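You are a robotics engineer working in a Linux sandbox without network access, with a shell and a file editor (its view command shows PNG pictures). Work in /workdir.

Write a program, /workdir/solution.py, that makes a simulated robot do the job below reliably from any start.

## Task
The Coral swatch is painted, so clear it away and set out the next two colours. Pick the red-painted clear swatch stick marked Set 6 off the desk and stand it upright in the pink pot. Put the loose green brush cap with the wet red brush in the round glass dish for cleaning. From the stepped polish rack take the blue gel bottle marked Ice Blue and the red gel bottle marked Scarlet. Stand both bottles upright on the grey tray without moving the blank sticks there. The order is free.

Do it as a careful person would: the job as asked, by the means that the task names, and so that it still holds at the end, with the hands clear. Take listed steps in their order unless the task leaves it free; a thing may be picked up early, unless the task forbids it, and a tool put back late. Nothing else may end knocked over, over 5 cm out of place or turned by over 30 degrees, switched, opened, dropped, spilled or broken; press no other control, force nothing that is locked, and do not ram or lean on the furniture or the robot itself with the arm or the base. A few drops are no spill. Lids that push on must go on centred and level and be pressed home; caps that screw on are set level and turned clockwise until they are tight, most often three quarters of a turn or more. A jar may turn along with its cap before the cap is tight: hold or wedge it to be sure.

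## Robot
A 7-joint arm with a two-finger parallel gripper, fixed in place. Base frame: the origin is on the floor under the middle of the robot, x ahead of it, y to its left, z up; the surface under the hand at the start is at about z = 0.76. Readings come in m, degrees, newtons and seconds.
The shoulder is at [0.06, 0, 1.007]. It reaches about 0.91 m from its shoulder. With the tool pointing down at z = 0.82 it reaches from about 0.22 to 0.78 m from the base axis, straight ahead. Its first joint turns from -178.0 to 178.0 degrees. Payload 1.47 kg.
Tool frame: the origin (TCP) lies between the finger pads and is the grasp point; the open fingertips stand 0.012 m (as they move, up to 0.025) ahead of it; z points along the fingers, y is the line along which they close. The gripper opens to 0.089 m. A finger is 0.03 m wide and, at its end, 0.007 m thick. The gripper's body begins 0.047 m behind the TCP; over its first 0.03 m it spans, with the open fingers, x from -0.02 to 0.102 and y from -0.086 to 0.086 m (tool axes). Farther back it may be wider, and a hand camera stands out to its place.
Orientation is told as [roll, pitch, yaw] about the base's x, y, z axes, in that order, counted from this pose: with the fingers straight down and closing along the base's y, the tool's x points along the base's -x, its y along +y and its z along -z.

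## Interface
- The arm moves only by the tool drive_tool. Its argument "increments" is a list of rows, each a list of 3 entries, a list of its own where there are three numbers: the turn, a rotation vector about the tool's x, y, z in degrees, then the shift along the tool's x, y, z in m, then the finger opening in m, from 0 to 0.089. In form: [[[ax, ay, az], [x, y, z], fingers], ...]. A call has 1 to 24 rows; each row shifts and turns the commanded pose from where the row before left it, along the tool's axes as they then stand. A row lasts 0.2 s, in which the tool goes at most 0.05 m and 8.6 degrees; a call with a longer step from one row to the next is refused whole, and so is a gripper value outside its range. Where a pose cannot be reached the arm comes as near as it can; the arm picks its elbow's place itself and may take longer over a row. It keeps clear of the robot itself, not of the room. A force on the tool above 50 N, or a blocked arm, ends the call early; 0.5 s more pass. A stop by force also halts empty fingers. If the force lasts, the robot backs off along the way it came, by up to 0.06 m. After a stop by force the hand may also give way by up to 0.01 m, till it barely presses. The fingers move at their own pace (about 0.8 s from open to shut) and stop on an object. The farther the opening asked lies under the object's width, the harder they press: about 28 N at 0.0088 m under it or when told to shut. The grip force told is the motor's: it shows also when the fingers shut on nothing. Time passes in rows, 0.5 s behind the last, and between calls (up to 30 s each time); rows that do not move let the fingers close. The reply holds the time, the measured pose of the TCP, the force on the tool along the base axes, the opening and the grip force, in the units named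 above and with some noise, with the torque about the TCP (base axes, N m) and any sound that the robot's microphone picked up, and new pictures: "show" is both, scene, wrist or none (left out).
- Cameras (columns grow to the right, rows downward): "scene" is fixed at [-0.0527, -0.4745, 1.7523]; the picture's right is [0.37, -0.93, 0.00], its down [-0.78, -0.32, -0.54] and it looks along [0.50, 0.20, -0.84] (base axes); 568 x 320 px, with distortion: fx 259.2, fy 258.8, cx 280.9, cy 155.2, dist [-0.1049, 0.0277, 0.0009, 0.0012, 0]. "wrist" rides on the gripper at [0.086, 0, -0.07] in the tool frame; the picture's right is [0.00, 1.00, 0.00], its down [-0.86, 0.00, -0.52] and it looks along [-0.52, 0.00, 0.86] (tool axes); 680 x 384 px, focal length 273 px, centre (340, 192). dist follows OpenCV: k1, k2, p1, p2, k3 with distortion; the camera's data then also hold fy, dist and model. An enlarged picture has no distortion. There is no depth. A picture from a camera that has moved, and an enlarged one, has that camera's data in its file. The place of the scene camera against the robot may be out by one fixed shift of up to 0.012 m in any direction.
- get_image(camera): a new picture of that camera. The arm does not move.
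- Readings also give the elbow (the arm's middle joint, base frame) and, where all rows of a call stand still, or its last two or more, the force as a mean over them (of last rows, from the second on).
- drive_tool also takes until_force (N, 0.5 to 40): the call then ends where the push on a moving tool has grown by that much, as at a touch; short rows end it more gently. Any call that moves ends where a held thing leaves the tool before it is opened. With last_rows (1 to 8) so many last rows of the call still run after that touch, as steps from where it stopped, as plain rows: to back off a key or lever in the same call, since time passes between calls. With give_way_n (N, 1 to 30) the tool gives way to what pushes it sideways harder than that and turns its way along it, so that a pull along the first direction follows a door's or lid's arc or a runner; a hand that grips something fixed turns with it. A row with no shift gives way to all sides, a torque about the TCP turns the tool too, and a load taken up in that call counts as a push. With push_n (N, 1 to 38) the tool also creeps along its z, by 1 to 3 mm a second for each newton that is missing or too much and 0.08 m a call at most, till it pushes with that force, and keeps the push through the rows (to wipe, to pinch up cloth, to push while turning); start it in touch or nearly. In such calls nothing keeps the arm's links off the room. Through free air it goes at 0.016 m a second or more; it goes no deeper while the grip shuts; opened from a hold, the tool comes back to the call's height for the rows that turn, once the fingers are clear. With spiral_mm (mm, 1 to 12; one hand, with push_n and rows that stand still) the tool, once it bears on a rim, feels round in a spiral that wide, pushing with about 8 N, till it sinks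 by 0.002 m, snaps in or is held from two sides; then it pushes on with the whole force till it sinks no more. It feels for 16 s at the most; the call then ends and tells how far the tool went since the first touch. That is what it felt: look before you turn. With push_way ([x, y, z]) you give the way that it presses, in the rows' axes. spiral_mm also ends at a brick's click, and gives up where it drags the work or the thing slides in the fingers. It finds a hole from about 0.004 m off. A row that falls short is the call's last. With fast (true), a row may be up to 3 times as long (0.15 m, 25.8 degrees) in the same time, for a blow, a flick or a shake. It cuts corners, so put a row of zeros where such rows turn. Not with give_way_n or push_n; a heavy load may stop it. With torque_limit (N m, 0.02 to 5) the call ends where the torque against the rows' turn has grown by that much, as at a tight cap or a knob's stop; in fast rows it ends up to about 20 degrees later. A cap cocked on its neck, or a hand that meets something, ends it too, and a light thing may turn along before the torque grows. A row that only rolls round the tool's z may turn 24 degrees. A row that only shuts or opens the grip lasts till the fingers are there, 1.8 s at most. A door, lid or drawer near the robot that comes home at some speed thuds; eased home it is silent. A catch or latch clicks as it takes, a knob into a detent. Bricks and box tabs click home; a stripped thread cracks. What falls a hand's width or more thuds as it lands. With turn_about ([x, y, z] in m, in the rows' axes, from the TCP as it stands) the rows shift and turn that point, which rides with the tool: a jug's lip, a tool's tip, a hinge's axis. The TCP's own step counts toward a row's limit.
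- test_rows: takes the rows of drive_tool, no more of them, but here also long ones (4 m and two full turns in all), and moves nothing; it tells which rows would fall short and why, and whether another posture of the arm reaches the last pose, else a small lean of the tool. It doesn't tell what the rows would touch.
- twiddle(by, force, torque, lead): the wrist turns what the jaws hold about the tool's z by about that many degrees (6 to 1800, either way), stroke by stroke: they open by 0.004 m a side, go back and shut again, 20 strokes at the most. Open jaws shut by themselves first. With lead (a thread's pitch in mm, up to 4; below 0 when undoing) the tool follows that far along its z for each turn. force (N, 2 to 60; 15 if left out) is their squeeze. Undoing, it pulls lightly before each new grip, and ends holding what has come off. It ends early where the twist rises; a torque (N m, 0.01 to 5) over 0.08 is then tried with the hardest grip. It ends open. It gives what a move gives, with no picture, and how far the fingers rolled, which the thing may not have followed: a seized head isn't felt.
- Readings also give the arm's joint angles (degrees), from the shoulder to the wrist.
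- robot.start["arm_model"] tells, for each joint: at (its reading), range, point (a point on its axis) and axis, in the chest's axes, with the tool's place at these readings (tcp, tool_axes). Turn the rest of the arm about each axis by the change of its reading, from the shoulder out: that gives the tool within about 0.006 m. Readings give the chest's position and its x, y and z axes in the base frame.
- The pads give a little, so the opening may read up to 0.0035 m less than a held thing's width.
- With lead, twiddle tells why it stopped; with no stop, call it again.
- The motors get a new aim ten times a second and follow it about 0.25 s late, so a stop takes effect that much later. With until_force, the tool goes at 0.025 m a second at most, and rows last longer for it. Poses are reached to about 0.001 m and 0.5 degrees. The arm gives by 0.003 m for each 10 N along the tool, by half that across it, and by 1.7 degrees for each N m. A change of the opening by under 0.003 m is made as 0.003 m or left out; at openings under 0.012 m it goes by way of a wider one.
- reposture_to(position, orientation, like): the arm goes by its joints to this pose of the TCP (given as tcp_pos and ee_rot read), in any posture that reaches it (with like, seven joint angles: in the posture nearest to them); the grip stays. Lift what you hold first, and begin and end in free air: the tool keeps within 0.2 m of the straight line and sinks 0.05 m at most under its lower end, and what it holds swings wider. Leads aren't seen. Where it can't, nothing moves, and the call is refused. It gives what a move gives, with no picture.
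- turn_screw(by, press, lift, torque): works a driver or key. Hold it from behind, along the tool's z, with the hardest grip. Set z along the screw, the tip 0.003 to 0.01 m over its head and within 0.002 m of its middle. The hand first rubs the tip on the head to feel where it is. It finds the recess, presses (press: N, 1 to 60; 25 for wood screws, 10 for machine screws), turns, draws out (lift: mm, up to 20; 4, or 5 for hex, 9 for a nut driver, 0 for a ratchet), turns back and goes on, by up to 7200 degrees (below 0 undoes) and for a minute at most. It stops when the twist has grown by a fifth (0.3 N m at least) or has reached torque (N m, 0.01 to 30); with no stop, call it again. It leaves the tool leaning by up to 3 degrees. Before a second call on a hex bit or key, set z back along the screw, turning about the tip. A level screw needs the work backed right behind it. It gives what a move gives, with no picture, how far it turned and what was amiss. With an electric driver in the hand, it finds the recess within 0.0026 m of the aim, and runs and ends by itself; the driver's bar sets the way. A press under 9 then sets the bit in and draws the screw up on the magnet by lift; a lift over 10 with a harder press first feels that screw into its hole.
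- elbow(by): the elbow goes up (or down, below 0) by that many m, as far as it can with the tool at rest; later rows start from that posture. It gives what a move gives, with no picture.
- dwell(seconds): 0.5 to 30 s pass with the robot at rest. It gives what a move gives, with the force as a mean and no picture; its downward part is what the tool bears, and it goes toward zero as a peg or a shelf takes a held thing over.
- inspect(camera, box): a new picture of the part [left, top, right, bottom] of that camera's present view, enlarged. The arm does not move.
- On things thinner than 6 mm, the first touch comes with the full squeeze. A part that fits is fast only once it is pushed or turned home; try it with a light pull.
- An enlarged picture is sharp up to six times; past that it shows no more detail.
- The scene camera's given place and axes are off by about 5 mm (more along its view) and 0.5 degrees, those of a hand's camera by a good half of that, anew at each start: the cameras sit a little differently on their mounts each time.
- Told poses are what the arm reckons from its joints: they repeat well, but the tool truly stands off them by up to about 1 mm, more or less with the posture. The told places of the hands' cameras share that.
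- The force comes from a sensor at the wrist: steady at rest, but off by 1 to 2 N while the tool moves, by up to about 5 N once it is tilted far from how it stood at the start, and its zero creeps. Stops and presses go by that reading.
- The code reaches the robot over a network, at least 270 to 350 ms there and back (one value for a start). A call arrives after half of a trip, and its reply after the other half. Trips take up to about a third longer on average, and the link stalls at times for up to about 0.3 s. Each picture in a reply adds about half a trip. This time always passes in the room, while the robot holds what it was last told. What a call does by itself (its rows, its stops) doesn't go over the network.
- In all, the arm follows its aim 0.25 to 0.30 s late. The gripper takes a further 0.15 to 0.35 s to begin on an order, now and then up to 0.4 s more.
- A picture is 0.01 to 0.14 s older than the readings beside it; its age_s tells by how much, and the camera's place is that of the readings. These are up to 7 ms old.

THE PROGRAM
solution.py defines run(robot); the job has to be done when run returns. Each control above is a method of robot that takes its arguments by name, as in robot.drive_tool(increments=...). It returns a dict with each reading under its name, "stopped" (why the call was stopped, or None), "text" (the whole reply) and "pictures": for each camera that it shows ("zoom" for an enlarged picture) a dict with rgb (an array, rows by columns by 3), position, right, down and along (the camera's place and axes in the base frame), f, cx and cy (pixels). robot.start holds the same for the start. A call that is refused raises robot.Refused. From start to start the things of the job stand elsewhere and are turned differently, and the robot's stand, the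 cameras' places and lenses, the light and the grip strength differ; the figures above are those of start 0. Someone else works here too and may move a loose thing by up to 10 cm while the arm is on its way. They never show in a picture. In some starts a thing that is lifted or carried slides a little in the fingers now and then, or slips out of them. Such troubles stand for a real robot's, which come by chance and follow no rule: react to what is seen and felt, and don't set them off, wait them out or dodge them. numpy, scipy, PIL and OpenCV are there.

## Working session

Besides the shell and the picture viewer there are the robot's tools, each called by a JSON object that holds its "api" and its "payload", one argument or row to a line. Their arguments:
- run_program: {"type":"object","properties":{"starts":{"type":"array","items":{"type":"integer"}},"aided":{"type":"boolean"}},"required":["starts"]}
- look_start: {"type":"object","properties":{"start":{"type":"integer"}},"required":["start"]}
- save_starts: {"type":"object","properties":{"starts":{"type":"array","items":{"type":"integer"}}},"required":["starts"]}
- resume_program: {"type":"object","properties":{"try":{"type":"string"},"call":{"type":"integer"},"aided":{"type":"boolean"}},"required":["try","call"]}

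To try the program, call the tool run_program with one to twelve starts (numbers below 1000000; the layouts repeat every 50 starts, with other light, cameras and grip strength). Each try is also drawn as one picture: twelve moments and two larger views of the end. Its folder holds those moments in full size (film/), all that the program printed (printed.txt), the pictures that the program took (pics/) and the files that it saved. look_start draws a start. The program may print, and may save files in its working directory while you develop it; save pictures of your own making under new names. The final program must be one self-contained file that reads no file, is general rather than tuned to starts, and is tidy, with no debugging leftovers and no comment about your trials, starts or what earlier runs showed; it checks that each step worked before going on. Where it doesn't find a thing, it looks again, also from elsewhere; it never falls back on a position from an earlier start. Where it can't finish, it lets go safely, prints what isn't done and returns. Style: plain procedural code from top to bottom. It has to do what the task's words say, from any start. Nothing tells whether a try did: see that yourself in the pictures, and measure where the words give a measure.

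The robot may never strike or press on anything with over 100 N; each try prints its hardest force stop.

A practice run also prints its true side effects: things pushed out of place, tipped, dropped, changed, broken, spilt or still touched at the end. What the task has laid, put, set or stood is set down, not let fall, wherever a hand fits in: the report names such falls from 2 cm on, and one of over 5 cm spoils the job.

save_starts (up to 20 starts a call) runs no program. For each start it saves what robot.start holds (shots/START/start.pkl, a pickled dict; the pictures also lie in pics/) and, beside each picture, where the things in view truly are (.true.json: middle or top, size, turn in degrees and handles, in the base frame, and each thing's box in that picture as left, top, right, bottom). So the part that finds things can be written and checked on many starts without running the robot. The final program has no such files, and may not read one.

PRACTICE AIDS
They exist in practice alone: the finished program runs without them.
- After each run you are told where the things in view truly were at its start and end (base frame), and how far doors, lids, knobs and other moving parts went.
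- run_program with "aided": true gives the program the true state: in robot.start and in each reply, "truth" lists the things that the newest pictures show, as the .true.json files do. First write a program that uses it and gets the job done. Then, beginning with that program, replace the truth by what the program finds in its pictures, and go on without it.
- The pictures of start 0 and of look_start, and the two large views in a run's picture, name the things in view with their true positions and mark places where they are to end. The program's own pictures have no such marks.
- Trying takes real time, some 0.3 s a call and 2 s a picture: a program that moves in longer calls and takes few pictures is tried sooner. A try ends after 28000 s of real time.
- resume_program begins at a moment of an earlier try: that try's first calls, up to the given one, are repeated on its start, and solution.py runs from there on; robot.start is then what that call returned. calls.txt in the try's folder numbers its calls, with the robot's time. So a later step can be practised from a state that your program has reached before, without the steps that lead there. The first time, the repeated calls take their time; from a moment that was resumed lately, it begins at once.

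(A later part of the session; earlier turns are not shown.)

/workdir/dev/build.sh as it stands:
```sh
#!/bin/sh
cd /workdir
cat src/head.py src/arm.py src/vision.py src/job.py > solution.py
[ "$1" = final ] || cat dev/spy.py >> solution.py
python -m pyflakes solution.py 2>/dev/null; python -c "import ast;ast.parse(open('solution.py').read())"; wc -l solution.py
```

```bash
cd /workdir && cat src/vision.py
```

```text
# ---------------------------------------------------------------- pictures

def prepare(raw):
    """A picture with its corrected camera place and the colour channels that the things show in."""
    picture = {key: np.array(raw[key], float) for key in ("right", "down", "along", "f", "cx", "cy")}
    picture["position"] = raw["position"] + lens["shift"] @ [picture[key] for key in ("right", "down", "along")]
    picture["colours"] = raw["rgb"].astype(np.float32) * lens["gain"]
    red, green, blue = cv2.split(picture["colours"])
    level = (red + green + blue) / 3 + 20
    tint = cv2.GaussianBlur(np.minimum(red + blue - 2 * green, 2 * (blue - green)) / level, (0, 0), 1.5)
    picture["light"] = np.log(level)
    picture["ink"] = np.clip(np.minimum(red - green, 4 * (blue - green)) / level, 0, 0.6)
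    picture["pink"] = np.clip(np.minimum(red + blue - 2 * green, 2 * (red - blue)) / level, 0, 0.15)
    picture["violet"] = np.clip(np.minimum(tint, 0.22 - tint), 0.01, 0.05)
    picture["green"] = np.clip((green - np.maximum(red, blue)) / level, 0, 0.1)
    picture["red"] = np.clip((red - np.maximum(green, blue) - 2 * np.abs(green - blue)) / level - 0.3, 0, 1)
    picture["blue"] = np.clip(np.minimum(green - red, 2 * (blue - green)) / level - 0.08, 0, 0.3) * 4
    picture["warmth"] = red - blue
    return picture


def project(picture, points):
    offset = points - picture["position"]
    scale = picture["f"] / np.maximum(offset @ picture["along"], 1e-3)
    return np.stack([picture["cx"] + scale * (offset @ picture["right"]),
                     picture["cy"] + scale * (offset @ picture["down"])], axis=-1)


def sight_line(picture, column, row, heights):
    """The points at the given heights that a pixel may show."""
    ray = (picture["along"] * picture["f"] + picture["right"] * (column - picture["cx"])
           + picture["down"] * (row - picture["cy"]))
    return picture["position"] + np.multiply.outer((DESK + heights - picture["position"][2]) / ray[2], ray)


def sample(picture, channel, points):
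    """A channel's values at an array of points; NaN outside the picture."""
    pixels = (project(picture, points) - 0.5).astype(np.float32)
    return cv2.remap(picture[channel], pixels, None, cv2.INTER_LINEAR, borderValue=np.nan)


def plane(centre, reach, step, height):
    ticks = np.arange(-round(reach / step), round(reach / step) + 1) * step
    x, y = np.meshgrid(centre[0] + ticks, centre[1] + ticks)
    return np.stack([x, y, np.full_like(x, DESK + height)], axis=-1)


def top_view(picture, channel, grid):
    """A channel as seen from straight above; "ridge" is what is lighter than its close surroundings."""
    step = grid[0, 1, 0] - grid[0, 0, 0]
    corners = itertools.product((-step / 4, step / 4), (-step / 4, step / 4), (0,))
    view = np.mean([sample(picture, "light" if channel == "ridge" else channel, grid + c) for c in corners], axis=0)
    if channel == "ridge":
        view = np.clip(view - cv2.GaussianBlur(view, (0, 0), 0.002 / step), -0.15, 0.15)
    return np.nan_to_num(view)


def climb(score, guess, steps, rounds=4):
    """The best parameters near a guess, searched on ever finer grids."""
    moves = np.array(list(itertools.product((0, -1, 1, -2, 2), repeat=len(steps)))) * steps
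    for _ in range(rounds):
        scores = score(guess + moves)
        guess, moves = guess + moves[np.argmax(scores)], moves * 0.4
    return float(scores.max()), guess


def likeness(values, shape, faint):
    """Correlation of rows of values with a shape; contrast under `faint` counts less."""
    shape = (shape - shape.mean()) / shape.std()
    return values @ shape / len(shape) / np.sqrt(values.var(axis=-1) + faint ** 2)


def calibrate(raws):
    """Take the colour cast from the grey desk, and the camera's place on its mount from the open fingers."""
    colours = np.concatenate([raw["rgb"].reshape(-1, 3) for raw in raws]).astype(np.float32)
    greys = colours[(np.ptp(colours, axis=1) < 0.25 * colours.max(axis=1)) & (colours.max(axis=1) < 230)]
    lens["gain"] = greys.mean() / greys.mean(axis=0)

    picture = prepare(raws[0])
    picture["light"] = np.max([prepare(raw)["light"] for raw in raws], axis=0)
    right = np.array([0.0, 1.0, 0.0])
    axes = np.array([right, np.cross(SIGHT, right), SIGHT])
    picture.update(position=CAMERA, right=axes[0], down=axes[1], along=axes[2])
    edges = (((15.5, 7.4, 9), (15.5, 7.4, -5), (0, 1, 0)), ((15.5, 3, 10.2), (15.5, 6.5, 10.2), (0, 0, 1)),
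             ((12, 0, 10.4), (-12, 0, 10.4), (0, -0.7, 0.7)), ((-14, 0, 6), (-14, 0, -12), (0, -1, 0)))
    outline = np.concatenate([np.linspace(a, b, 10) for a, b, _ in edges]) / 1000 + right * now["width"] / 2
    normals = np.repeat([normal for _, _, normal in edges], 10, axis=0) / 1000
    outline, normals = np.r_[outline, outline * [1, -1, 1]], np.r_[normals, normals * [1, -1, 1]]

    def score(shifts):
        points = outline - shifts[:, None]
        steps = [sample(picture, "light", points + normals * d) - sample(picture, "light", points - normals * d)
                 for d in (0.4, 1.2)]
        return np.nan_to_num(np.clip(steps, -1, 1)).mean(axis=(0, 2))

    shifts = np.array(list(itertools.product(np.linspace(-0.012, 0.012, 25), repeat=3)))
    fit, shift = climb(score, shifts[np.argmax(score(shifts))], [0.0005] * 3)
    if fit > 0.4:
        lens["shift"] = axes @ shift


# ---------------------------------------------------------------- finding the things

def mark_shape(x, y):
    cells = np.array([[" .+#".index(cell) for cell in line] for line in MARK], float)
    return ndimage.map_coordinates(cells, [4.5 - y * 1000, 14.5 + x * 1000], order=1, mode="grid-constant")


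def soft(distance):
    """1 inside an outline and 0 outside it, from the distance to it."""
    return np.clip(0.5 - distance / 0.001, 0, 1)


def box(x, y, length, width):
    return soft(np.maximum(np.abs(x) - length / 2, np.abs(y) - width / 2))


def rim_look(radius, height, proof, *more):
    shapes = [("ridge", 0.02, lambda x, y: soft(np.abs(np.hypot(x, y) - radius + 0.0016) - 0.0016)), *more]
    return dict(height=height, size=radius + 0.005, turns=0, proof=proof, shapes=shapes,
                window=lambda x, y: np.abs(np.hypot(x, y) - radius + 0.0016) < 0.005)


def disc_look(colour):
    return dict(height=0.085, size=0.01, turns=0, proof=0.5, window=lambda x, y: np.abs(np.hypot(x, y) - 0.0065) < 0.003,
                shapes=[(colour, 0.15, lambda x, y: soft(np.hypot(x, y) - DISC_RADIUS))])


def body_look(colour):
    return dict(height=0.015, size=0.025, turns=180, proof=0.55, window=lambda x, y: box(x, y, 0.044, 0.036),
                shapes=[(colour, 0.15, lambda x, y: box(x, y, BODY_LENGTH, BODY_WIDTH))])


# How each thing looks from above, with x along its heading: the height, size and window of that view, the headings
# that differ, the score that is proof, and its shape in each channel with the contrast that counts as faint.
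LOOKS = {
    "stick": dict(height=0.001, size=0.025, turns=360, proof=0.8, window=lambda x, y: box(x, y, 0.044, 0.022),
                  shapes=[("ink", 0.03, mark_shape)]),
    "pot": rim_look(POT_RADIUS, POT_HEIGHT, 0.33, ("pink", 0.02, lambda x, y: soft(np.hypot(x, y) - POT_RADIUS))),
    "dish": rim_look(DISH_RADIUS, DISH_HEIGHT, 0.52),
    "cap": dict(height=CAP_RADIUS, size=0.05, turns=360, proof=0.6, window=lambda x, y: box(x - 0.012, y, 0.074, 0.03),
                shapes=[("green", 0.01, lambda x, y: box(x, y, 0.035, 0.016)),
                        ("red", 0.03, lambda x, y: box(x - 0.0305, y, 0.026, 0.005))]),
    "tray": dict(height=FLOOR, size=0.11, turns=180, proof=0.62, window=lambda x, y: box(x, y, *(TRAY_SIZE + 0.03)),
                 shapes=[("violet", 0.005, lambda x, y: box(x, y, *TRAY_SIZE))]),
    "blue": disc_look("blue"),
    "red": disc_look("red"),
    "fallen blue": body_look("blue"),
    "fallen red": body_look("red"),
}


def peaks(response, count):
    """The indices of a map's highest local maxima."""
    rows, columns = np.nonzero(response == cv2.dilate(response, np.ones((9, 9))))
    best = np.argsort(-response[rows, columns])[:count]
    return list(zip(rows[best], columns[best]))


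def find_flat(picture, name, near, reach):
    """The best match for a thing's look within reach of a point: its score, place and heading."""
    look = LOOKS[name]
    step = max(look["size"] / 60, 0.0008, 1.1 * (picture["position"][2] - DESK) / picture["f"])
    grid = plane(near, reach + look["size"] + 0.01, step, near[2] - DESK)
    views = [top_view(picture, channel, grid) for channel, _, _ in look["shapes"]]
    allowed = apart(grid, near) <= reach
    local = plane((0, 0), look["size"], step, 0)
    around = (len(local),) * 2
    spreads = [np.sqrt(cv2.blur(view ** 2, around) - cv2.blur(view, around) ** 2 + faint ** 2)
               for view, (_, faint, _) in zip(views, look["shapes"])]

    guesses = []
    for side, heading in itertools.product((1, -1) if name == "stick" else (1,), range(0, look["turns"] or 1, 10)):
        x, y = local @ way(heading), side * local @ way(heading + 90)
        window = look["window"](x, y) > 0.5
        kernels = [(shape(x, y) - shape(x, y)[window].mean()) * window for _, _, shape in look["shapes"]]
        response = np.min([cv2.filter2D(view, -1, kernel / np.linalg.norm(kernel)) / spread
                           for view, kernel, spread in zip(views, kernels, spreads)], axis=0)
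        response = np.where(allowed, response, np.float32(-np.inf))
        best = [np.unravel_index(response.argmax(), response.shape)] if look["turns"] else peaks(response, 5)
        guesses += [(response[index], side, [*grid[index][:2], heading]) for index in best]

    x, y = local[look["window"](local[..., 0], local[..., 1]) > 0.5][:, :2].T

    def score(poses, side):
        cos, sin, _ = way(poses[:, 2:]).transpose(2, 0, 1)
        columns = ((poses[:, :1] + cos * x - sin * y * side - grid[0, 0, 0]) / step).astype(np.float32)
        rows = ((poses[:, 1:2] + sin * x + cos * y * side - grid[0, 0, 1]) / step).astype(np.float32)
        return np.min([likeness(cv2.remap(view, columns, rows, cv2.INTER_LINEAR), shape(x, y), faint)
                       for view, (_, faint, shape) in zip(views, look["shapes"])], axis=0)

    steps = [step / 2, step / 2, 2.5 if look["turns"] else 0]
    fits = [climb(lambda poses: score(poses, side), np.array(pose), steps, 3)
            for _, side, pose in sorted(guesses, reverse=True)[:5]]
    fit, pose = max(fits, key=lambda found: found[0])
    return dict(look=name, score=fit, place=np.array([*pose[:2], near[2]]), heading=pose[2])


def fit_disc(picture, colour, guess):
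    """The middle of the colour disc on a bottle's cap in space; its size in the picture gives its distance."""
    radii = np.repeat(np.linspace(-0.0009, 0.0009, 7), 48) + DISC_RADIUS
    circles = way(np.tile(np.arange(0, 360, 7.5), 7)) * radii[:, None]
    edge = np.tanh((radii - DISC_RADIUS) / 0.0003) * (1 if colour == "blue" else -1)
    axes = np.array([picture["right"], picture["down"], guess - picture["position"]])

    def score(moves):
        values = np.nan_to_num(sample(picture, "warmth", (guess + moves @ axes)[:, None] + circles))
        return likeness(values, edge, 5)

    fit, move = climb(score, np.zeros(3), [0.0003, 0.0003, 0.06], 6)
    return fit, guess + move @ axes


def toward_cap(pictures, place, axis):
    """The heading from a lying bottle's body to its cap, whose two straight sides show at one end only."""
    x, y = np.meshgrid(np.linspace(0.019, 0.045, 27), np.linspace(-0.011, 0.011, 45))

    def sides(picture, heading):
        points = place + x[..., None] * way(heading) + y[..., None] * way(heading + 90)
        light = np.nan_to_num(sample(picture, "light", points))
        steps = np.abs(np.median(light[2:] - light[:-2], axis=1))
        return min(steps[3:11].max(), steps[-11:-3].max())

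    headings = [axis + end + off for end in (0, 180) for off in range(-9, 10, 3)]
    return max(headings, key=lambda heading: sum(sides(picture, heading) for picture in pictures))


def free_spots(picture, tray):
    """Points on the tray's floor, each with its distance from the rim and from all that lies there."""
    step = 0.0005
    grid = plane(tray["place"], LOOKS["tray"]["size"], step, FLOOR)
    light = np.clip(top_view(picture, "light", grid) * 45, 0, 255).astype(np.uint8)
    detail = cv2.GaussianBlur(light.astype(np.float32), (0, 0), 1) - cv2.medianBlur(light, 13)
    _, labels, stats, _ = cv2.connectedComponentsWithStats((np.abs(detail) > 3).astype(np.uint8))
    lines = (labels > 0) & (stats[:, 2:4].max(axis=1) * step > 0.005)[labels]
    offset = grid - tray["place"]
    floor = box(offset @ way(tray["heading"]), offset @ way(tray["heading"] + 90), *(TRAY_SIZE - 0.006)) > 0.5
    return grid[floor], ndimage.distance_transform_edt(floor & ~lines)[floor] * step


def find_stick_in_pot(picture, pot):
    """The best match for the marking of a stick that stands on the pot's floor and leans on its rim."""
    x, y = (axis.ravel() for axis in np.meshgrid(np.arange(-0.017, 0.0171, 0.0008), np.arange(-0.0044, 0.0045, 0.0008)))

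    def frames(poses):
        heading, lean, aside = poses[:, :1], np.radians(poses[:, 1:2]), poses[:, 2:]
        ahead, across = way(heading[:, 0]), way(heading[:, 0] + 90)
        up = ahead * np.sin(lean) + UP * np.cos(lean)
        on_rim = pot + across * aside + ahead * np.sqrt(0.0285 ** 2 - (np.minimum(np.abs(aside), 0.02) + 0.005) ** 2)
        return on_rim - up * (POT_HEIGHT - FLOOR) / np.cos(lean), up, across

    def score(poses, side):
        foot, up, across = (vector[:, None] for vector in frames(poses))
        points = foot + up * (MARK_TO_FOOT - x[:, None]) + across * side * y[:, None]
        return likeness(np.nan_to_num(sample(picture, "ink", points)), mark_shape(x, y), 0.03)

    poses = np.array(list(itertools.product(range(0, 360, 4), range(2, 40, 2), np.linspace(-0.016, 0.016, 9))), float)
    fit, pose = max((climb(lambda moved: score(moved, side), guess, [1.5, 0.7, 0.001])
                     for side in (1, -1) for guess in poses[np.argsort(-score(poses, side))[:4]]), key=lambda f: f[0])
    foot, up, _ = frames(pose[None])
    return dict(score=fit, heading=pose[0], lean=pose[1], foot=foot[0], up=up[0])


def silhouettes(picture):
    """1 where a picture shows something coloured or light on the dark desk, 0 on the desk and NaN near the fingers."""
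    colours = cv2.GaussianBlur(picture["colours"], (0, 0), 0.8)
    peak = colours.max(axis=2)
    desk = cv2.medianBlur(np.clip(peak, 0, 255).astype(np.uint8), 51).astype(np.float32)
    broad = cv2.morphologyEx(peak, cv2.MORPH_OPEN, np.ones((4, 4)))
    mask = ((np.ptp(colours, axis=2) > 0.14 * (peak + 25)) | (broad > 1.35 * desk + 12)).astype(np.float32)
    for operation, size in ((cv2.MORPH_OPEN, 2), (cv2.MORPH_CLOSE, 7), (cv2.MORPH_DILATE, 3)):
        mask = cv2.morphologyEx(mask, operation, np.ones((size, size)))
    rows, columns = np.indices(mask.shape)
    mask[(rows > 235) & (np.abs(columns - picture["cx"]) > 80)] = np.nan
    return mask


def find_clutter(pictures):
    """Rows of x, y and top for what stands or lies on the desk: the space that every picture shows as filled."""
    masks = [dict(picture, solid=silhouettes(picture)) for picture in pictures]
    grid = plane(around_base(0, 0.45, 0), 0.75, 0.004, 0)
    tops = np.zeros(grid.shape[:2])
    for height, top in ((0.004, 0.015), (0.02, 0.03), (0.033, 0.045), (0.06, 0.075)):
        views = np.array([sample(mask, "solid", grid + UP * height) for mask in masks])
        tops[((views > 0.5).sum(axis=0) >= 3) & ~(views <= 0.5).any(axis=0)] = top
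    tops = ndimage.maximum_filter(tops, 3)
    labels, _ = ndimage.label(tops > 0)
    beyond_desk = np.isin(labels, labels[grid[..., 0] < 0.15])
    return (grid + UP * tops[..., None])[(tops > 0) & ~beyond_desk]
```

```bash
cd /workdir && sed -n 1,290p src/job.py
```

```text
# ---------------------------------------------------------------- looking

def snapshot():
    """A raw picture from the hand's camera, taken once the arm is at rest."""
    for _ in range(4):
        raw = now["robot"].get_image(camera="wrist")["pictures"]["wrist"]
        if np.linalg.norm(raw["position"] - now["tcp"] - now["tool"] @ CAMERA) < 0.0025:
            break
        note(now["robot"].dwell(seconds=0.5))
    return raw


def take_picture():
    now["picture"] = prepare(snapshot())
    return now["picture"]


def enlarge(point, radius):
    """An enlarged picture of what lies within a radius of a point in the newest picture."""
    picture = now["picture"]
    size = np.array(picture["light"].shape[::-1])
    part = size * np.clip(2 * radius * picture["f"] / np.linalg.norm(point - picture["position"]) / size[1], 1 / 6, 0.9)
    corner = np.clip(project(picture, point) - part / 2, 0, size - part)
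    reply = now["robot"].inspect(camera="wrist", box=np.r_[corner, corner + part].astype(int).tolist())
    now["close-up"] = prepare(reply["pictures"]["zoom"])
    return now["close-up"]


def survey():
    """Picture the whole desk from above, each time from somewhat different places."""
    offset = (0, -8, 8)[now["surveys"] % 3]
    now["surveys"] += 1
    stands = [(bearing, 0.38, 15) for bearing in (-50, -20, 10, 40)] + [(20, 0.6, 45), (-10, 0.6, 45)]
    stands += [(bearing, 0.52, 31) for bearing in (15, -15, -40, -62)]
    raws = []
    for bearing, distance, lean in stands:
        swing_over(around_base(bearing + offset, distance, 0.3), attitude(bearing + offset, lean), OPEN)
        raws.append(snapshot())
    calibrate(raws)
    now["overview"] = [prepare(raw) for raw in raws]
    now["clutter"] = find_clutter(now["overview"])


def look_at(point, lean, twist=0, distance=0.27):
    """Aim the hand's camera at a point, as near to the given lean of the fingers as the arm allows."""
    for extra in (0, 12, -12, 24, -24):
        rotation = attitude(outward(point) + twist, lean + extra)
        position = point - rotation @ (CAMERA + SIGHT * distance)
        if easiest_posture(position, rotation)[0] < 90:
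            break
    swing_over(position, rotation, OPEN)
    glide(position, rotation)


def recognise(name, near, reach, strictness=1.0):
    """Find a look near a point from where the hand is, and keep its place if an enlarged picture bears it out."""
    look = LOOKS[name]
    found = find_flat(take_picture(), name, near, reach)
    if found["score"] < 0.5 * look["proof"]:
        return None
    picture = enlarge(found["place"], 0.055 if "fallen" in name else look["size"] + 0.012)
    found = find_flat(picture, name, found["place"], 0.008)
    if found["score"] < strictness * look["proof"]:
        return None
    if name in BOTTLES:
        fit, found["place"] = fit_disc(picture, name, found["place"])
        if fit < 0.8 or not -0.015 < found["place"][2] - DESK - BOTTLE_HEIGHT < 0.08:
            return None
    seen[name.split()[-1]] = found
    return found


def look_for(looks, near):
    """Look down at a point for any of some looks; a second view from aside moves the glare."""
    lean = np.interp(distance_out(near), (0.18, 0.44, 0.6, 0.7), (-5, 31, 31, 55 if looks[0] in BOTTLES else 31))
    for twist, less in ((0, 0), (25, 15)):
        look_at(at_height(near, LOOKS[looks[0]]["height"]), lean - less, twist)
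        if any(recognise(look, at_height(near, LOOKS[look]["height"]), 0.15) for look in looks):
            return True
    return False


def likely_places(looks):
    """The two places, well apart, where the survey shows the best matches."""
    guesses = [find_flat(picture, look, sight_line(picture, picture["cx"], 150, LOOKS[look]["height"]), 0.34)
               for look in looks for picture in now["overview"]]
    places = []
    for guess in sorted(guesses, key=lambda found: -found["score"] / LOOKS[found["look"]]["proof"]):
        place = guess["place"]
        if place[0] > 0.15 and distance_out(place) < 0.95 and all(apart(place, other) > 0.1 for other in places):
            places.append(place)
    return places[:2]


def locate(name):
    """Find a thing where it was last seen, else at its likeliest places in the survey, else in a new survey."""
    looks = [name] + (["fallen " + name] if name in BOTTLES and name in now["handled"] else [])
    if name in seen and look_for(looks, seen.pop(name)["place"]):
        return seen[name]
    for fresh in (False, True):
        if fresh:
            survey()
        if any(look_for(looks, place) for place in likely_places(looks)):
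            return seen[name]
    raise Missing(f"the {name} is nowhere to be seen")


def confirm(name, play):
    """Look at a thing once more just before the hand gets there; a second view from higher up moves the glare."""
    before, position = seen[name], now["position"]
    found = recognise(name, before["place"], 0.12, 0.85)
    if not found:
        glide(position + UP * 0.04, **GENTLY)
        found = recognise(name, before["place"], 0.12, 0.85)
        if not found:
            raise Setback(f"the {name} is no longer in sight")
    if apart(found["place"], before["place"]) > play or abs(wrapped(found["heading"] - before["heading"])) > 12:
        raise Setback(f"the {name} has been moved")
    if now["position"] is not position:
        glide(position, **GENTLY)
    return found


def triangulate(name):
    """Find how high a fallen bottle lies and where its cap points, from two views side by side."""
    start, look, pictures, lines = now["position"], "fallen " + name, [], []
    for aside in (-0.05, 0.05):
        glide(start + now["rotation"][:, 1] * aside)
        found = recognise(look, seen[name]["place"], 0.03, 0.85)
        if not found:
            raise Setback(f"the {name} is no longer in sight")
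        pictures.append(now["close-up"])
        lines.append(sight_line(pictures[-1], *project(pictures[-1], found["place"]), np.arange(0.008, 0.1, 0.001)))
    # The sight lines meet on the body's upper side, some 4 mm over its axis.
    place = np.mean(lines, axis=0)[max(0, np.argmin(apart(*lines)) - 4)]
    axis = max((find_flat(picture, look, place, 0.006) for picture in pictures), key=lambda fit: fit["score"])["heading"]
    seen[name].update(place=place, heading=toward_cap(pictures, place, axis))
    return seen[name]


def clutter_but(places, radius):
    """The clutter without the thing that is to be picked, and without the pot and the dish, which are known better."""
    keep = apart(now["clutter"][:, None], np.atleast_2d(places)).min(axis=1) > radius
    for name in ("pot", "dish"):
        if name in seen:
            keep &= apart(now["clutter"], seen[name]["place"]) > 0.05
    return now["clutter"][keep]


# ---------------------------------------------------------------- holding

def holding():
    return now["width"] > now["opening"] + 0.004


def check_hold(name):
    if not holding():
        raise Setback(f"the {name} is not in the fingers")


def take_hold(name, opening):
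    grip(opening)
    now.update(origin=(now["position"], now["rotation"]), lost=False)
    now["handled"].add(name)
    check_hold(name)


def as_when_taken(picture):
    """A picture as if the hand still stood where it took what it holds."""
    position, rotation = now["origin"]
    back = rotation @ now["tool"].T
    axes = {key: back @ picture[key] for key in ("right", "down", "along")}
    return dict(picture, position=position + back @ (picture["position"] - now["tcp"]), **axes)


def set_down(depth, force):
    """Lower the hand until it is stopped twice at the same height."""
    bottom = now["position"] - UP * depth
    while glide(bottom, step=0.002, touch=force):
        height = now["position"][2]
        if glide(now["position"] - UP * 0.004, step=0.001, touch=force) and now["position"][2] > height - 0.002:
            return True
        if now["position"][2] <= bottom[2]:
            break
    return False


def release(opening, back):
    grip(opening)
    now.update(origin=None, lost=False)
    glide(now["position"] + back, step=0.01)
    rise()


def recover(name):
    """After a setback, put back what may still be held and get the hand clear."""
    if now["origin"] is not None and (now["lost"] or not (name == "stick" or holding())):
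        now["origin"], seen[name]["place"][:2] = None, now["position"][:2]
    if now["origin"] is not None:
        position, rotation = now["origin"]
        with contextlib.suppress(Setback):
            if apart(position, now["position"]) > 0.02:
                carry(position, rotation, max(0.17, now["position"][2] - DESK), (0.33, 0.56), name == "stick", **GENTLY)
            glide(position + UP * 0.03, rotation, **GENTLY)
        with contextlib.suppress(Setback):
            set_down(now["position"][2] - DESK, 1.5)
    with contextlib.suppress(Setback):
        release(min(now["width"] + 0.012, OPEN), UP * 0.03)


# ---------------------------------------------------------------- the swatch stick

def pinch_pose(stick, reach, lean, twist=0):
    """The pose that sets the fingertips' lower corners on the desk, a reach from the stick's foot."""
    rotation = attitude(stick["heading"] + twist, lean)
    corner = at_height(stick["place"] + way(stick["heading"]) * (MARK_TO_FOOT - reach), 0)
    return corner - rotation @ CORNER, rotation


def is_free(position, rotation, opening, clutter, gap=0.008):
    return (clearance(hand_points(position, rotation, opening), clutter) > gap
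            and easiest_posture(position, rotation)[0] < 110)


def pinch_lean(stick, gap=0.008):
    """A lean of the fingers that holds the stick well enough to carry it; None if there is no room for one."""
    clutter = clutter_but(stick["place"], 0.03)
    return next((lean for lean in (52, 45) if is_free(*pinch_pose(stick, 0.066, lean), 0.024, clutter, gap)), None)


def pinch(reach, lean, twist=0):
    """Take the thin stick by its edges with the fingertips on the desk; a hard squeeze would press it out of them."""
    position, rotation = pinch_pose(seen["stick"], reach, lean, twist)
    swing_over(position, rotation, 0.024)
    glide(position + UP * 0.03, rotation)
    position, rotation = pinch_pose(confirm("stick", 0.008), reach, lean, twist)
    if glide(position + UP * 0.006, rotation, step=0.004, touch=4) or not glide(position - UP * 0.008, step=0.002, touch=2):
        raise Setback("the fingers did not meet the desk where it should be")
    touched = now["position"]
    now.update(origin=(touched, rotation), lost=False)
    opening = STICK_WIDTH - 0.0002
    for _ in range(8):
        glide(touched - UP * 0.0015)
        grip(opening)
        glide(touched + UP * 0.001)
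        if 0.5 < now["squeeze"] < 4.5:
            break
        opening += 0.0002 if now["squeeze"] > 0.5 else -0.0003
    return touched


def foot_in_hand(picture):
    """The held stick's foot in the tool frame."""
    found, left_behind = (find_flat(view, "stick", seen["stick"]["place"], 0.012) for view in (as_when_taken(picture), picture))
    if found["score"] < max(0.55, left_behind["score"]):
        raise Setback("the stick is not in the fingers as it was taken")
    position, rotation = now["origin"]
    return (found["place"] + way(found["heading"]) * MARK_TO_FOOT - position) @ rotation


def slide_stick(stick):
    """Draw the stick just over the desk to where it can be pinched, by the shortest way that is free."""
    middle = stick["place"] - way(stick["heading"]) * (0.05 - MARK_TO_FOOT)
    clutter = clutter_but(stick["place"], 0.03)
    moves = itertools.product((0, 0.04, 0.08, 0.12), (0, 0.05, -0.05, 0.1, -0.1), range(-180, 181, 20), (0.045, 0.03, 0.065))
    for x, y, angle, reach in sorted(moves, key=lambda m: np.hypot(m[0], m[1]) + abs(m[2]) / 900 + 3 * abs(m[3] - 0.045)):
        path = [dict(place=middle + np.array([x, y, 0]) * share + way(stick["heading"] + angle * share) * (0.05 - MARK_TO_FOOT),
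                     heading=stick["heading"] + angle * share) for share in np.linspace(0, 1, 7)]
        swept = np.concatenate([s["place"] + np.outer(np.linspace(-0.07, 0.03, 11), way(s["heading"])) for s in path])
        if clearance(swept[11:], clutter) < min(0.012, clearance(swept[:11], clutter)) or not pinch_lean(path[-1], 0.02):
            continue
        for lean, twist in ((25, 0), (25, 180), (15, 0), (15, 180)):
            poses = [pinch_pose(s, reach, lean, twist) for s in path]
            if all(clearance(hand_points(*pose, 0.024), clutter) > 0.004 for pose in poses) and can_follow(poses):
                offset = pinch(reach, lean, twist) - poses[0][0]
                follow([(position + offset + UP * 0.004, rotation) for position, rotation in poses], step=0.006, spin=3)
                glide(now["position"] - UP * 0.003)
                seen["stick"] = path[-1]
                release(0.024, UP * 0.02)
                return
    raise Setback("there is no room to take it")


def can_follow(poses):
    joints = easiest_posture(*poses[0])[1]
    for pose in poses:
        joints = None if joints is None else inverse(*pose, joints)
        if joints is None or strain(joints) > 110:
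            return False
    return True
```

```bash
cd /workdir && sed -n 291,570p src/job.py; cat dev/spy.py; cat dev/lg.sh; cat dev/sm.py
```

```text
def stand_in_pot(foot, slant):
    """Stand the held stick on the pot's floor close to the wall, so that it comes to rest nearly upright.

    foot is its foot in the tool frame, slant its angle to the fingers."""
    for _ in range(3):
        pot = seen["pot"]["place"]
        away = way(outward(pot))
        rotation = attitude(outward(pot), 5 - slant)
        position = at_height(pot, FLOOR) - away * 0.0165 - rotation @ foot
        above = position + away * 0.005 + UP * (POT_HEIGHT + 0.025)
        carry(above, rotation, above[2] - DESK, (0.33, 0.6), now["carried"] == 0, **GENTLY)
        now["carried"] += 1
        moved = apart(confirm("pot", 0.13)["place"], pot)
        if moved < 0.008 and np.linalg.norm(foot_in_hand(now["picture"]) - foot) < 0.004:
            break
        foot = foot_in_hand(now["picture"])
    else:
        raise Setback("the pot does not stay in place")
    follow([(position + away * 0.005 + UP * 0.004, rotation), (position + UP * 0.004, rotation)], step=0.006)
    glide(position - UP * 0.005, step=0.001, touch=0.8)
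    release(0.015, -rotation[:, 2] * 0.06)


def stick_in_pot():
    """How the stick stands in the pot; None if it is not seen there."""
    pot = seen["pot"]["place"]
    for twist, lean in ((0, 0), (90, 5), (-90, 5)):
        look_at(pot, lean, twist, 0.22)
        pot = (recognise("pot", pot, 0.12) or locate("pot"))["place"]
        found = find_stick_in_pot(enlarge(pot, 0.045), pot)
        if found["score"] > 0.55:
            return found
    return None


def put_stick_in_pot():
    locate("pot")
    stick = locate("stick")
    if not pinch_lean(stick):
        slide_stick(stick)
        stick = locate("stick")
    lean = pinch_lean(stick)
    if not lean:
        raise Setback("there is no room to take it")
    touched = pinch(0.066, lean)
    glide(touched + UP * 0.036, step=0.004)
    now["carried"] = 0
    stand_in_pot(foot_in_hand(take_picture()), 90 - lean)


def stick_is_done():
    found = stick_in_pot()
    return bool(found) and found["lean"] < 28


# ---------------------------------------------------------------- the brush cap

def dish_approach(heading, lean):
    """How awkward it is to come to the dish along a heading, and the pose from which the camera sees it."""
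    dish = seen["dish"]["place"]
    lookout, rotation = at_height(dish - way(heading) * 0.085, 0.14), attitude(heading, 38 + lean)
    cramped = clearance(hand_points(lookout - UP * 0.06, rotation, 0.022), now["clutter"][:0]) < 0.01
    return easiest_posture(lookout, rotation)[0] + 0.3 * abs(heading - outward(dish)) + 100 * cramped, lookout, rotation


def put_cap_in_dish():
    locate("dish")
    cap = locate("cap")

    def grasp(cap, lean):
        rotation = attitude(cap["heading"] + 180, lean)
        lowest = min((rotation @ (CORNER * [side, 1, 1]))[2] for side in (1, -1))
        return at_height(cap["place"] - rotation[:, 2] * 0.02, 0.003 - lowest), rotation

    clutter = clutter_but(cap["place"], 0.022)
    lean = next((lean for lean in (0, -15, 15) if is_free(*grasp(cap, lean), 0.03, clutter, 0.003)), 0)
    position, rotation = grasp(cap, lean)
    swing_over(position, rotation, 0.03)
    glide(position + UP * 0.045, rotation)
    confirm("cap", 0.008)
    if glide(position, step=0.004, touch=3):
        raise Setback("the fingers met something")
    take_hold("cap", 0.005)
    brush = rotation.T @ (cap["place"] + way(cap["heading"]) * 0.0435 - position)

    dish = seen["dish"]["place"]
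    heading = min((outward(dish) + twist for twist in range(-90, 91, 30)), key=lambda heading: dish_approach(heading, lean)[0])
    _, lookout, rotation = dish_approach(heading, lean)
    carry(lookout, rotation, 0.14, (0.3, 0.62), heading != outward(dish), step=0.03, spin=6)
    check_hold("cap")
    dish = confirm("dish", 0.13)["place"]
    position = at_height(dish, FLOOR + 0.005) - way(heading) * 0.017 - rotation @ brush
    follow([(position + UP * 0.07, rotation), (position + UP * 0.035, rotation)], step=0.02)
    check_hold("cap")
    glide(position - UP * 0.009, step=0.002, touch=1)
    seen["cap"]["place"] = at_height(dish, CAP_RADIUS)
    release(0.022, -rotation[:, 2] * 0.05)


def cap_is_done():
    dish = locate("dish")["place"]
    grid = plane(dish, 0.045, 0.001, 0.02)
    for channel, level, least, farthest in (("green", 0.05, 120, 0.03), ("red", 0.15, 15, 0.026)):
        points = grid[(top_view(now["close-up"], channel, grid) > level) & (apart(grid, dish) < 0.042)]
        if len(points) < least or apart(np.median(points, axis=0), dish) > farthest:
            return False
    return True


# ---------------------------------------------------------------- the bottles

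def choose_spot(first):
    """A free spot on the tray: a far one for the first bottle, so that it is not in the way of the second."""
    tray = locate("tray")
    points, room = free_spots(now["close-up"], tray)
    if room.max() < 0.014:
        raise Setback("there is no room on the tray")
    far = (points - tray["place"]) @ way(outward(tray["place"]))
    return points[np.argmax(np.minimum(room, 0.018) + (0.02 if first else -0.02) * far)]


def take_standing(name):
    """Take a bottle by its cap from the front. Gives the fingers' lean and the cap's top in the tool frame."""
    heading = outward(seen[name]["place"])

    def grasp(bottle, lean):
        rotation = attitude(heading, lean)
        return bottle["place"] - UP * 0.01 - rotation[:, 2] * 0.012, rotation

    for lean in (55, 40, 25, 10):
        position, rotation = grasp(seen[name], lean)
        hover = position - rotation[:, 2] * 0.035 + UP * 0.025
        if easiest_posture(hover - way(heading) * 0.04, rotation)[0] < 110:
            break
    swing_over(hover - way(heading) * 0.04, rotation, 0.032)
    glide(hover, rotation)
    position, rotation = grasp(confirm(name, 0.015), lean)
    follow([(position - rotation[:, 2] * 0.03 + UP * 0.015, rotation), (position, rotation)], step=0.01)
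    top = confirm(name, 0.006)["place"]
    take_hold(name, 0.0)
    return lean, (top - position) @ rotation * [1, 0, 1]


def lying_grasp(bottle, reach, twist, lean):
    """The pose and the opening that set the fingertips down beside a lying bottle, a reach from its body's middle."""
    rotation = attitude(bottle["heading"] + twist, lean)
    lowest = bottle["place"] + way(bottle["heading"]) * reach - UP * BODY_DEPTH / 2
    if twist % 180:
        return lowest - rotation @ WIDE_CORNER, rotation, BOTTLE_HEIGHT + 0.013
    return lowest - rotation @ (CORNER * [np.sign(lean), 1, 1]), rotation, BODY_WIDTH + 0.013


def take_lying(name, grasp):
    position, rotation, opening = lying_grasp(seen[name], *grasp)
    swing_over(position, rotation, opening)
    glide(position + UP * 0.04, rotation)
    if not glide(position - UP * 0.02, step=0.003, touch=2) or now["position"][2] > position[2] + 0.011:
        now["blocked"].append((name, grasp))
        raise Setback("the fingers did not get down beside it")
    glide(now["position"] + UP * (0.004 if grasp[1] % 180 else 0.001))
    take_hold(name, 0.0)


def along_bottle(bottle):
    return bottle["place"] + np.outer(np.linspace(-0.01, 0.045, 6), way(bottle["heading"]))


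def lay_in_the_open(name, clutter):
    """Move a lying bottle to a free part of the desk, where the hand has room to stand it up."""
    bottle = seen[name]

    def drawback(grasp):
        position, rotation, opening = lying_grasp(bottle, *grasp)
        cramped = clearance(hand_points(position, rotation, opening), clutter) < 0.004
        return easiest_posture(position, rotation)[0] + 100 * cramped + 150 * now["blocked"].count((name, grasp))

    grasp = min(((0.017 if twist % 180 else 0, twist, lean) for lean in (0, 20, 35, 50) for twist in (0, 180, 90, -90)),
                key=drawback)
    for shift, distance, twist in itertools.product((0, -12, 12, -24, 24, -36, 36), (0.5, 0.44, 0.38), (0, 90, -90)):
        bearing = outward(bottle["place"]) + shift
        laid = dict(bottle, place=around_base(bearing, distance, BODY_DEPTH / 2), heading=bearing + twist)
        position, rotation, opening = lying_grasp(laid, *grasp)
        if (laid["place"][0] > 0.28 and abs(wrapped(twist + grasp[1])) <= 90 and clearance(along_bottle(laid), clutter) > 0.025
                and is_free(position, rotation, opening, clutter) and is_free(*lying_grasp(laid, *RIGHTING), clutter, 0.012)):
            break
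    else:
        raise Setback("there is no room to stand it up")
    take_lying(name, grasp)
    carry(position, rotation, max(0.13, now["position"][2] - DESK + 0.07), (0.38, 0.56), False, step=0.03, spin=6)
    glide(position + UP * 0.025, step=0.02)
    set_down(0.035, 1.5)
    seen[name] = laid
    release(opening, UP * 0.03)


def take_fallen(name):
    """Take a lying bottle by its cap so that a quarter turn of the hand stands it up; gives what take_standing does."""
    bottle = triangulate(name)
    clutter = clutter_but(along_bottle(bottle), 0.02)
    if not is_free(*lying_grasp(bottle, *RIGHTING), clutter, 0.003) or (name, RIGHTING) in now["blocked"]:
        lay_in_the_open(name, clutter)
        locate(name)
        bottle = triangulate(name)
    take_lying(name, RIGHTING)
    position, rotation, _ = lying_grasp(bottle, *RIGHTING)
    top = bottle["place"] + way(bottle["heading"]) * (BOTTLE_HEIGHT - BODY_LENGTH / 2)
    return RIGHTING[2] + 90, (top - position) @ rotation


def put_bottle_on_tray(name):
    spot = choose_spot(name == BOTTLES[0])
    fallen = locate(name)["look"] != name
    on_rack = name not in now["handled"]
    lean, top = take_fallen(name) if fallen else take_standing(name)
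    position, rotation = now["origin"]
    if on_rack:
        # Just clear of the rack's lip, or of the row in front, and straight out of the rack.
        clear = position + UP * (0.03 if position[2] - DESK < 0.085 else 0.055)
        back = -way(outward(position))
        follow([(clear, rotation), (clear + back * 0.05, rotation), (at_height(clear + back * 0.12, 0.15), rotation)], step=0.02)
    else:
        glide(position + UP * 0.07, step=0.02)
    check_hold(name)

    rotation = attitude(outward(spot), lean)
    position = spot + UP * BOTTLE_HEIGHT - rotation @ top
    carry(position, rotation, max(0.145, now["position"][2] - DESK), (0.56, 0.56), fallen, step=0.035, spin=6)
    glide(position + UP * 0.035, step=0.02)
    check_hold(name)
    held = recognise(name, now["position"] + rotation @ top, 0.03)
    if held and apart(held["place"], spot) > 0.002:
        glide(now["position"] + (spot - held["place"]) * [1, 1, 0])
    if not set_down(0.05, 1.5):
        raise Setback("the bottle did not meet the tray")
    seen[name].update(look=name, place=spot + UP * BOTTLE_HEIGHT)
    release(0.028, UP * 0.03 - rotation[:, 2] * 0.03)


def bottle_is_done(name):
    tray = locate("tray")
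    found = recognise(name, tray["place"] + UP * BOTTLE_HEIGHT, 0.1)
    if not found:
        return False
    offset = found["place"] - tray["place"]
    return bool(abs(offset[2] - BOTTLE_HEIGHT) < 0.015
                and box(offset @ way(tray["heading"]), offset @ way(tray["heading"] + 90), *(TRAY_SIZE - 0.02)))


# ---------------------------------------------------------------- the job

def attempt(name, action, is_done):
    """Work at one step until it is seen to be done."""
    for _ in range(8):
        try:
            action()
            if is_done():
                return True
        except Setback as setback:
            print(f"Setback with the {name}: {setback}.")
            recover(name)
            if isinstance(setback, Missing):
                break
    return False


def run(robot):
    begin(robot)
    survey()
    locate("dish")
    steps = [("stick", "the swatch stick is not standing in the pink pot", put_stick_in_pot, stick_is_done),
             ("cap", "the brush cap is not in the glass dish", put_cap_in_dish, cap_is_done),
             ("blue", "the Ice Blue bottle is not on the tray", lambda: put_bottle_on_tray("blue"), lambda: bottle_is_done("blue")),
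             ("red", "the Scarlet bottle is not on the tray", lambda: put_bottle_on_tray("red"), lambda: bottle_is_done("red"))]
    undone = [lack for name, lack, action, is_done in steps if not attempt(name, action, is_done)]
    rise()
    print("Not done: " + "; ".join(undone) + "." if undone else "The job is done.")


# ======== dev logging ========
import pickle, time as _time, traceback
np.set_printoptions(precision=4, suppress=True, linewidth=200)
LOGF=open('log.txt','w'); PICS=[]; STACK=[]; CALLS=[0]; DROPS=[]; GONE=[0]
def log(*a): print('%5.0f c%d'%(now.get('clock',0),CALLS[0]),' '*len(STACK),*a,file=LOGF,flush=True)
def brief(v):
    if isinstance(v,dict): return 'pic' if 'light' in v else '{'+' '.join('%s=%s'%(k,brief(x)) for k,x in v.items())+'}'
    if isinstance(v,np.ndarray): return 'R%s'%np.round(heading_and_lean(v)) if v.shape==(3,3) else str(v.round(4)) if v.size<9 else 'arr'
    if isinstance(v,(list,tuple)): return '('+','.join(brief(x) for x in v[-3:])+')'
    if isinstance(v,(float,np.floating)): return '%.4g'%v
    return 'fn' if callable(v) else str(v)
class Spy:
    def __init__(s,r): s.r=r; s.start=r.start; s.Refused=r.Refused
    def __getattr__(s,n):
        def call(**kw):
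            CALLS[0]+=1
            if DROPS and n=='drive_tool' and now['origin'] is not None and STACK and STACK[0]==DROPS[0][0] and now['opening']<0.012:
                rows=kw['increments']
                for i,row in enumerate(rows):
                    GONE[0]+=np.linalg.norm(row[1])
                    if GONE[0]>DROPS[0][1]:
                        log('INJECT',DROPS.pop(0)); GONE[0]=0
                        rows=rows[:i+1]+[[a,b,now['width']+0.006] for a,b,_ in (rows[i+1:]+[[[0,0,0],[0,0,0],0]]*3)[:3]]
                        s.r.drive_tool(increments=rows); r=s.r.drive_tool(increments=[[[0,0,0],[0,0,0],now['opening']]])
                        return dict(r,stopped='the held thing left the tool')
            try: r=getattr(s.r,n)(**kw)
            except s.Refused as e: log('REFUSED',n,e); raise
            if 'clock' in r: now['clock']=r['clock']
            if 'tcp_pos' in r: log('.',n[:5],len(kw.get('increments',[])),np.array(r['tcp_pos']),'q',np.round(r['joint angles']),'F',r['contact_force'],'w',r['width'],r['finger_force'],(r['stopped'] or '')[:60],r.get('sound') or '')
            for k,pic in (r.get('pictures') or {}).items():
                name='p%03d_%s%s'%(len(PICS),'_'.join(STACK[-3:]).replace('recognise','rec'),'_z' if k=='zoom' else ''); PICS.append(name)
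                cv2.imwrite(name+'.png',pic['rgb'][:,:,::-1]); now['truth']=r.get('truth')
                pickle.dump(dict(pic={k:v for k,v in pic.items() if k!='rgb'},truth=r.get('truth'),tcp=now['tcp'],tool=now['tool'],width=now['width'],lens=dict(lens)),open(name+'.pkl','wb')); log('PIC',name)
                if now['origin'] is not None and r.get('truth') and k!='zoom':
                    t=min(r['truth'],key=lambda t:np.linalg.norm(np.array(t.get('centre',t.get('top')))-now['tcp']))
                    log('INHAND',t['name'],np.round((np.array(t.get('centre',t.get('top')))-now['tcp'])@now['tool']*1000),'tilt',t.get('tilt'),'w',now['width'])
            return r
        return call
TRUE=dict(stick='swatch stick',pot='brush pot',dish='glass dish',cap='brush cap',tray='swatch tray',blue='gel polish bottle',red='gel polish bottle')
def near_truth(name,p):
    l=[t for t in now.get('truth') or [] if t['name']==TRUE.get(name.split()[-1])]
    if l:
        t=min(l,key=lambda t:np.linalg.norm(np.array(t.get('centre',t.get('top')))-p)); return 'TRUE %s yaw %s tilt %s'%(t.get('centre',t.get('top')),t.get('yaw'),t.get('tilt'))
    return ''
def traced(n,push):
    f=globals()[n]
    def g(*a,**k):
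        if push: log('>',n,*[brief(x) for x in a]); STACK.append(a[0].replace(' ','') if n=='attempt' else n)
        t=_time.process_time()
        try: r=f(*a,**k)
        except Setback as e:
            if push: STACK.pop(); log('!',n,e)
            raise
        if push: STACK.pop()
        extra=near_truth(a[0],r['place']) if n=='recognise' and r else near_truth('stick',r['foot']) if n=='find_stick_in_pot' else ''
        if n=='find_flat' and STACK[-1]=='locate' and r['score']<0.75*LOOKS[a[1]]['proof']: return r
        if r is not None or n=='recognise': log('<',n,*([] if push else [brief(x) for x in a]),'=',brief(r),extra,'cpu %.1f'%(_time.process_time()-t))
        return r
    globals()[n]=g
for n in 'attempt survey locate recognise confirm recover pinch slide_stick stand_in_pot foot_in_hand stick_in_pot set_down release carry choose_spot cap_is_done bottle_is_done restand_stick triangulate take_standing take_fallen take_lying lay_in_the_open'.split():
    if n in globals(): traced(n,True)
for n in 'find_flat fit_disc find_stick_in_pot'.split(): traced(n,False)
_run=run
def run(robot):
    try: _run(Spy(robot))
    except Exception: traceback.print_exc(file=LOGF); LOGF.flush(); raise
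    finally: log('END',lens); print('t',now.get('clock'),'pics',len(PICS),'cpu',round(_time.process_time()))
#!/bin/sh
# compact view of a log: lg.sh RUN [extra grep -v pattern]
grep -v -E "^ *[0-9]+ c[0-9]+ +(\. |PIC|< find_flat|> recognise|< locate|< confirm|> confirm|> locate|> release|> carry${2:+|$2})" /workdir/runs/$1/log.txt | sed 's/  */ /g; s/ cpu [0-9.]*$//; s/look=[a-z ]*score=//; s/score=//; s/place=//; s/heading=/h/' | cut -c1-170
import re,sys,glob
for f in sorted(sum((glob.glob(f'/workdir/runs/{g}/log.txt') for g in sys.argv[1:]),[])):
    sc={}; ev=[]; name=None; sq=[]; inp=False
    for l in open(f):
        m=re.search(r'> recognise (\w+)',l)
        if m: name=m[1]
        m=re.search(r'< recognise = (?:None|\{(?:look=[\w ]+ )?score=([\d.]+))',l)
        if m: sc.setdefault(name,[]).append(float(m[1] or 0))
        m=re.search(r'< stick_in_pot = \{(?:look=[\w ]+ )?score=([\d.]+).*lean=([\d.]+)',l)
        if m: ev.append('lean%.0f(%.2f)'%(float(m[2]),float(m[1])))
        m=re.search(r'> (slide_stick|restand_stick|stand_up\w*|recover \w+|survey|lay_in_the_open|take_fallen|pinch [\d. ]+)',l)
        if m and l.split()[1]!="c0": ev.append(m[1].strip().replace(' ','_')+'@'+l.split()[1])
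        m=re.search(r'(REFUSED \w+|left the tool|fell short|Traceback)',l)
        if m and ' ! ' not in l: ev.append(m[1].replace(' ','_')+'@'+l.split()[1])
        m=re.search(r'< foot_in_hand = \[([^\]]*)',l)
        if m: ev.append('foot'+','.join('%.0f'%(float(v)*1000) for v in m[1].split()))
        m=re.search(r'< (\w+_is_done) = False',l)
        if m: ev.append(m[1]+'=F@'+l.split()[1])
    print(f.split('/')[-2],' '.join('%s%.2f%s'%(k[:2],min([x for x in v if x] or [0]),'!'*v.count(0)) for k,v in sc.items()),'|',' '.join(ev))
    t=open(f).read()
    print('     inhand',[re.sub(r'\s+',' ',m) for m in re.findall(r'INHAND (?:brush cap|gel polish bottle) \[([^\]]*)\] tilt (\d+)',t) and [a+' t'+b for a,b in re.findall(r'INHAND (?:brush cap|gel polish bottle) \[([^\]]*)\] tilt (\d+)',t)]],'down',re.findall(r'(0\.8\d*) *\] q[^\n]*\n[^\n]*< set_down',t))
```

```bash
cd /workdir && dev/build.sh && ls runs | tail -12
```

```text
1244 solution.py
031_start114
031_start115
031_start116
032_start50
032_start54
032_start55
032_start56
032_start61
032_start63
032_start64
032_start65
033_start116
```

{"api": "run_program", "payload": {
  "starts": [61],
  "aided": true
}}

```text
start 61: the program ran to its end; ended at 494 s after 312 calls; force stops 0; side effects: none; picture: runs/034_start61/film.png
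truly, at the start (base frame, m): swatch stick middle [0.365, -0.074, 0.762], turned -108.0 degrees; brush pot middle [0.376, 0.278, 0.798], turned -87.0 degrees; gel polish bottle middle [0.84, 0.179, 0.785], turned -121.0 degrees; swatch tray top [0.58, -0.595, 0.763], turned -90.0 degrees; gel polish bottle middle [0.908, 0.138, 0.817], turned -106.0 degrees; brush cap middle [0.566, -0.336, 0.768], turned 16.0 degrees; glass dish middle [0.398, -0.619, 0.775], turned -54.0 degrees; marker pen middle [0.501, -0.061, 0.766], turned 17.0 degrees; emery board middle [0.5, 0.18, 0.762], turned -82.0 degrees; gel polish box lid middle [0.614, -0.058, 0.779], turned to -0.0 degrees (shut 0.0, open 150.0); marker cap middle [0.517, -0.112, 0.766], turned 17.0 degrees; gel polish box middle [0.616, -0.057, 0.769], turned -72.0 degrees; mixing cup middle [0.679, -0.039, 0.768], turned -90.0 degrees; jar lid middle [0.72, 0.15, 0.781], turned -90.0 degrees; nail buffer middle [0.708, -0.052, 0.779], turned -87.0 degrees; nail buffer middle [0.704, -0.051, 0.766], turned -86.0 degrees
truly, at the end (base frame, m): gel polish bottle middle [0.53, -0.637, 0.783], turned 172.0 degrees; swatch tray top [0.58, -0.595, 0.763], turned -90.0 degrees; gel polish bottle middle [0.527, -0.556, 0.783], turned -165.0 degrees; brush cap middle [0.399, -0.623, 0.783], turned -2.0 degrees; glass dish middle [0.398, -0.62, 0.775], turned -54.0 degrees; brush cap middle [0.527, -0.556, 0.797], turned -165.0 degrees; brush cap middle [0.53, -0.637, 0.797], turned 172.0 degrees; swatch stick middle [0.555, -0.597, 0.765], turned 86.0 degrees; swatch stick middle [0.582, -0.595, 0.765], turned 91.0 degrees; swatch tray middle [0.58, -0.595, 0.764], turned -90.0 degrees; swatch stick middle [0.609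, -0.597, 0.765], turned 88.0 degrees; swatch stick middle [0.636, -0.595, 0.765], turned 93.0 degrees; brush cap middle [0.646, -0.421, 0.794], turned -89.0 degrees; brush cap middle [0.673, -0.42, 0.794], turned 3.0 degrees; cleanser pump middle [0.799, -0.58, 0.888], slid to -0.0 (shut 0.0, open 0.012); base coat bottle middle [0.646, -0.421, 0.78], turned -89.0 degrees
truly, parts that move: gel polish box lid turns from 0 (shut) to 150 (open) degrees: -0 at the start, -0 to -0 on the way, -0 at the end; nail tip case lid turns from 0 (shut) to 115 (open) degrees: -0 at the start, -0 to -0 on the way, -0 at the end; ten second key slides from 0 (shut) to 2 (open) mm: -0 at the start, -0 to -0 on the way, -0 at the end; thirty second key slides from 0 (shut) to 2 (open) mm: -0 at the start, -0 to -0 on the way, -0 at the end; sixty second key slides from 0 (shut) to 2 (open) mm: -0 at the start, -0 to -0 on the way, -0 at the end; low heat key slides from 0 (shut) to 2 (open) mm: -0 at the start, -0 to -0 on the way, -0 at the end; cleanser pump slides from 0 (shut) to 12 (open) mm: -0 at the start, -0 to -0 on the way, -0 at the end; sanding bit turns from 0 (shut) to 360 (open) degrees: 0 at the start, 0 to 0 on the way, 0 at the end
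Setback with the stick: the arm was blocked; the commanded pose is now the measured one.
Setback with the stick: the arm was blocked (hand on something outside); the commanded pose is now the measured one.
Setback with the stick: the stick is nowhere to be seen.
Not done: the swatch stick is not standing in the pink pot.
t 493.6 pics 87 cpu 58
```

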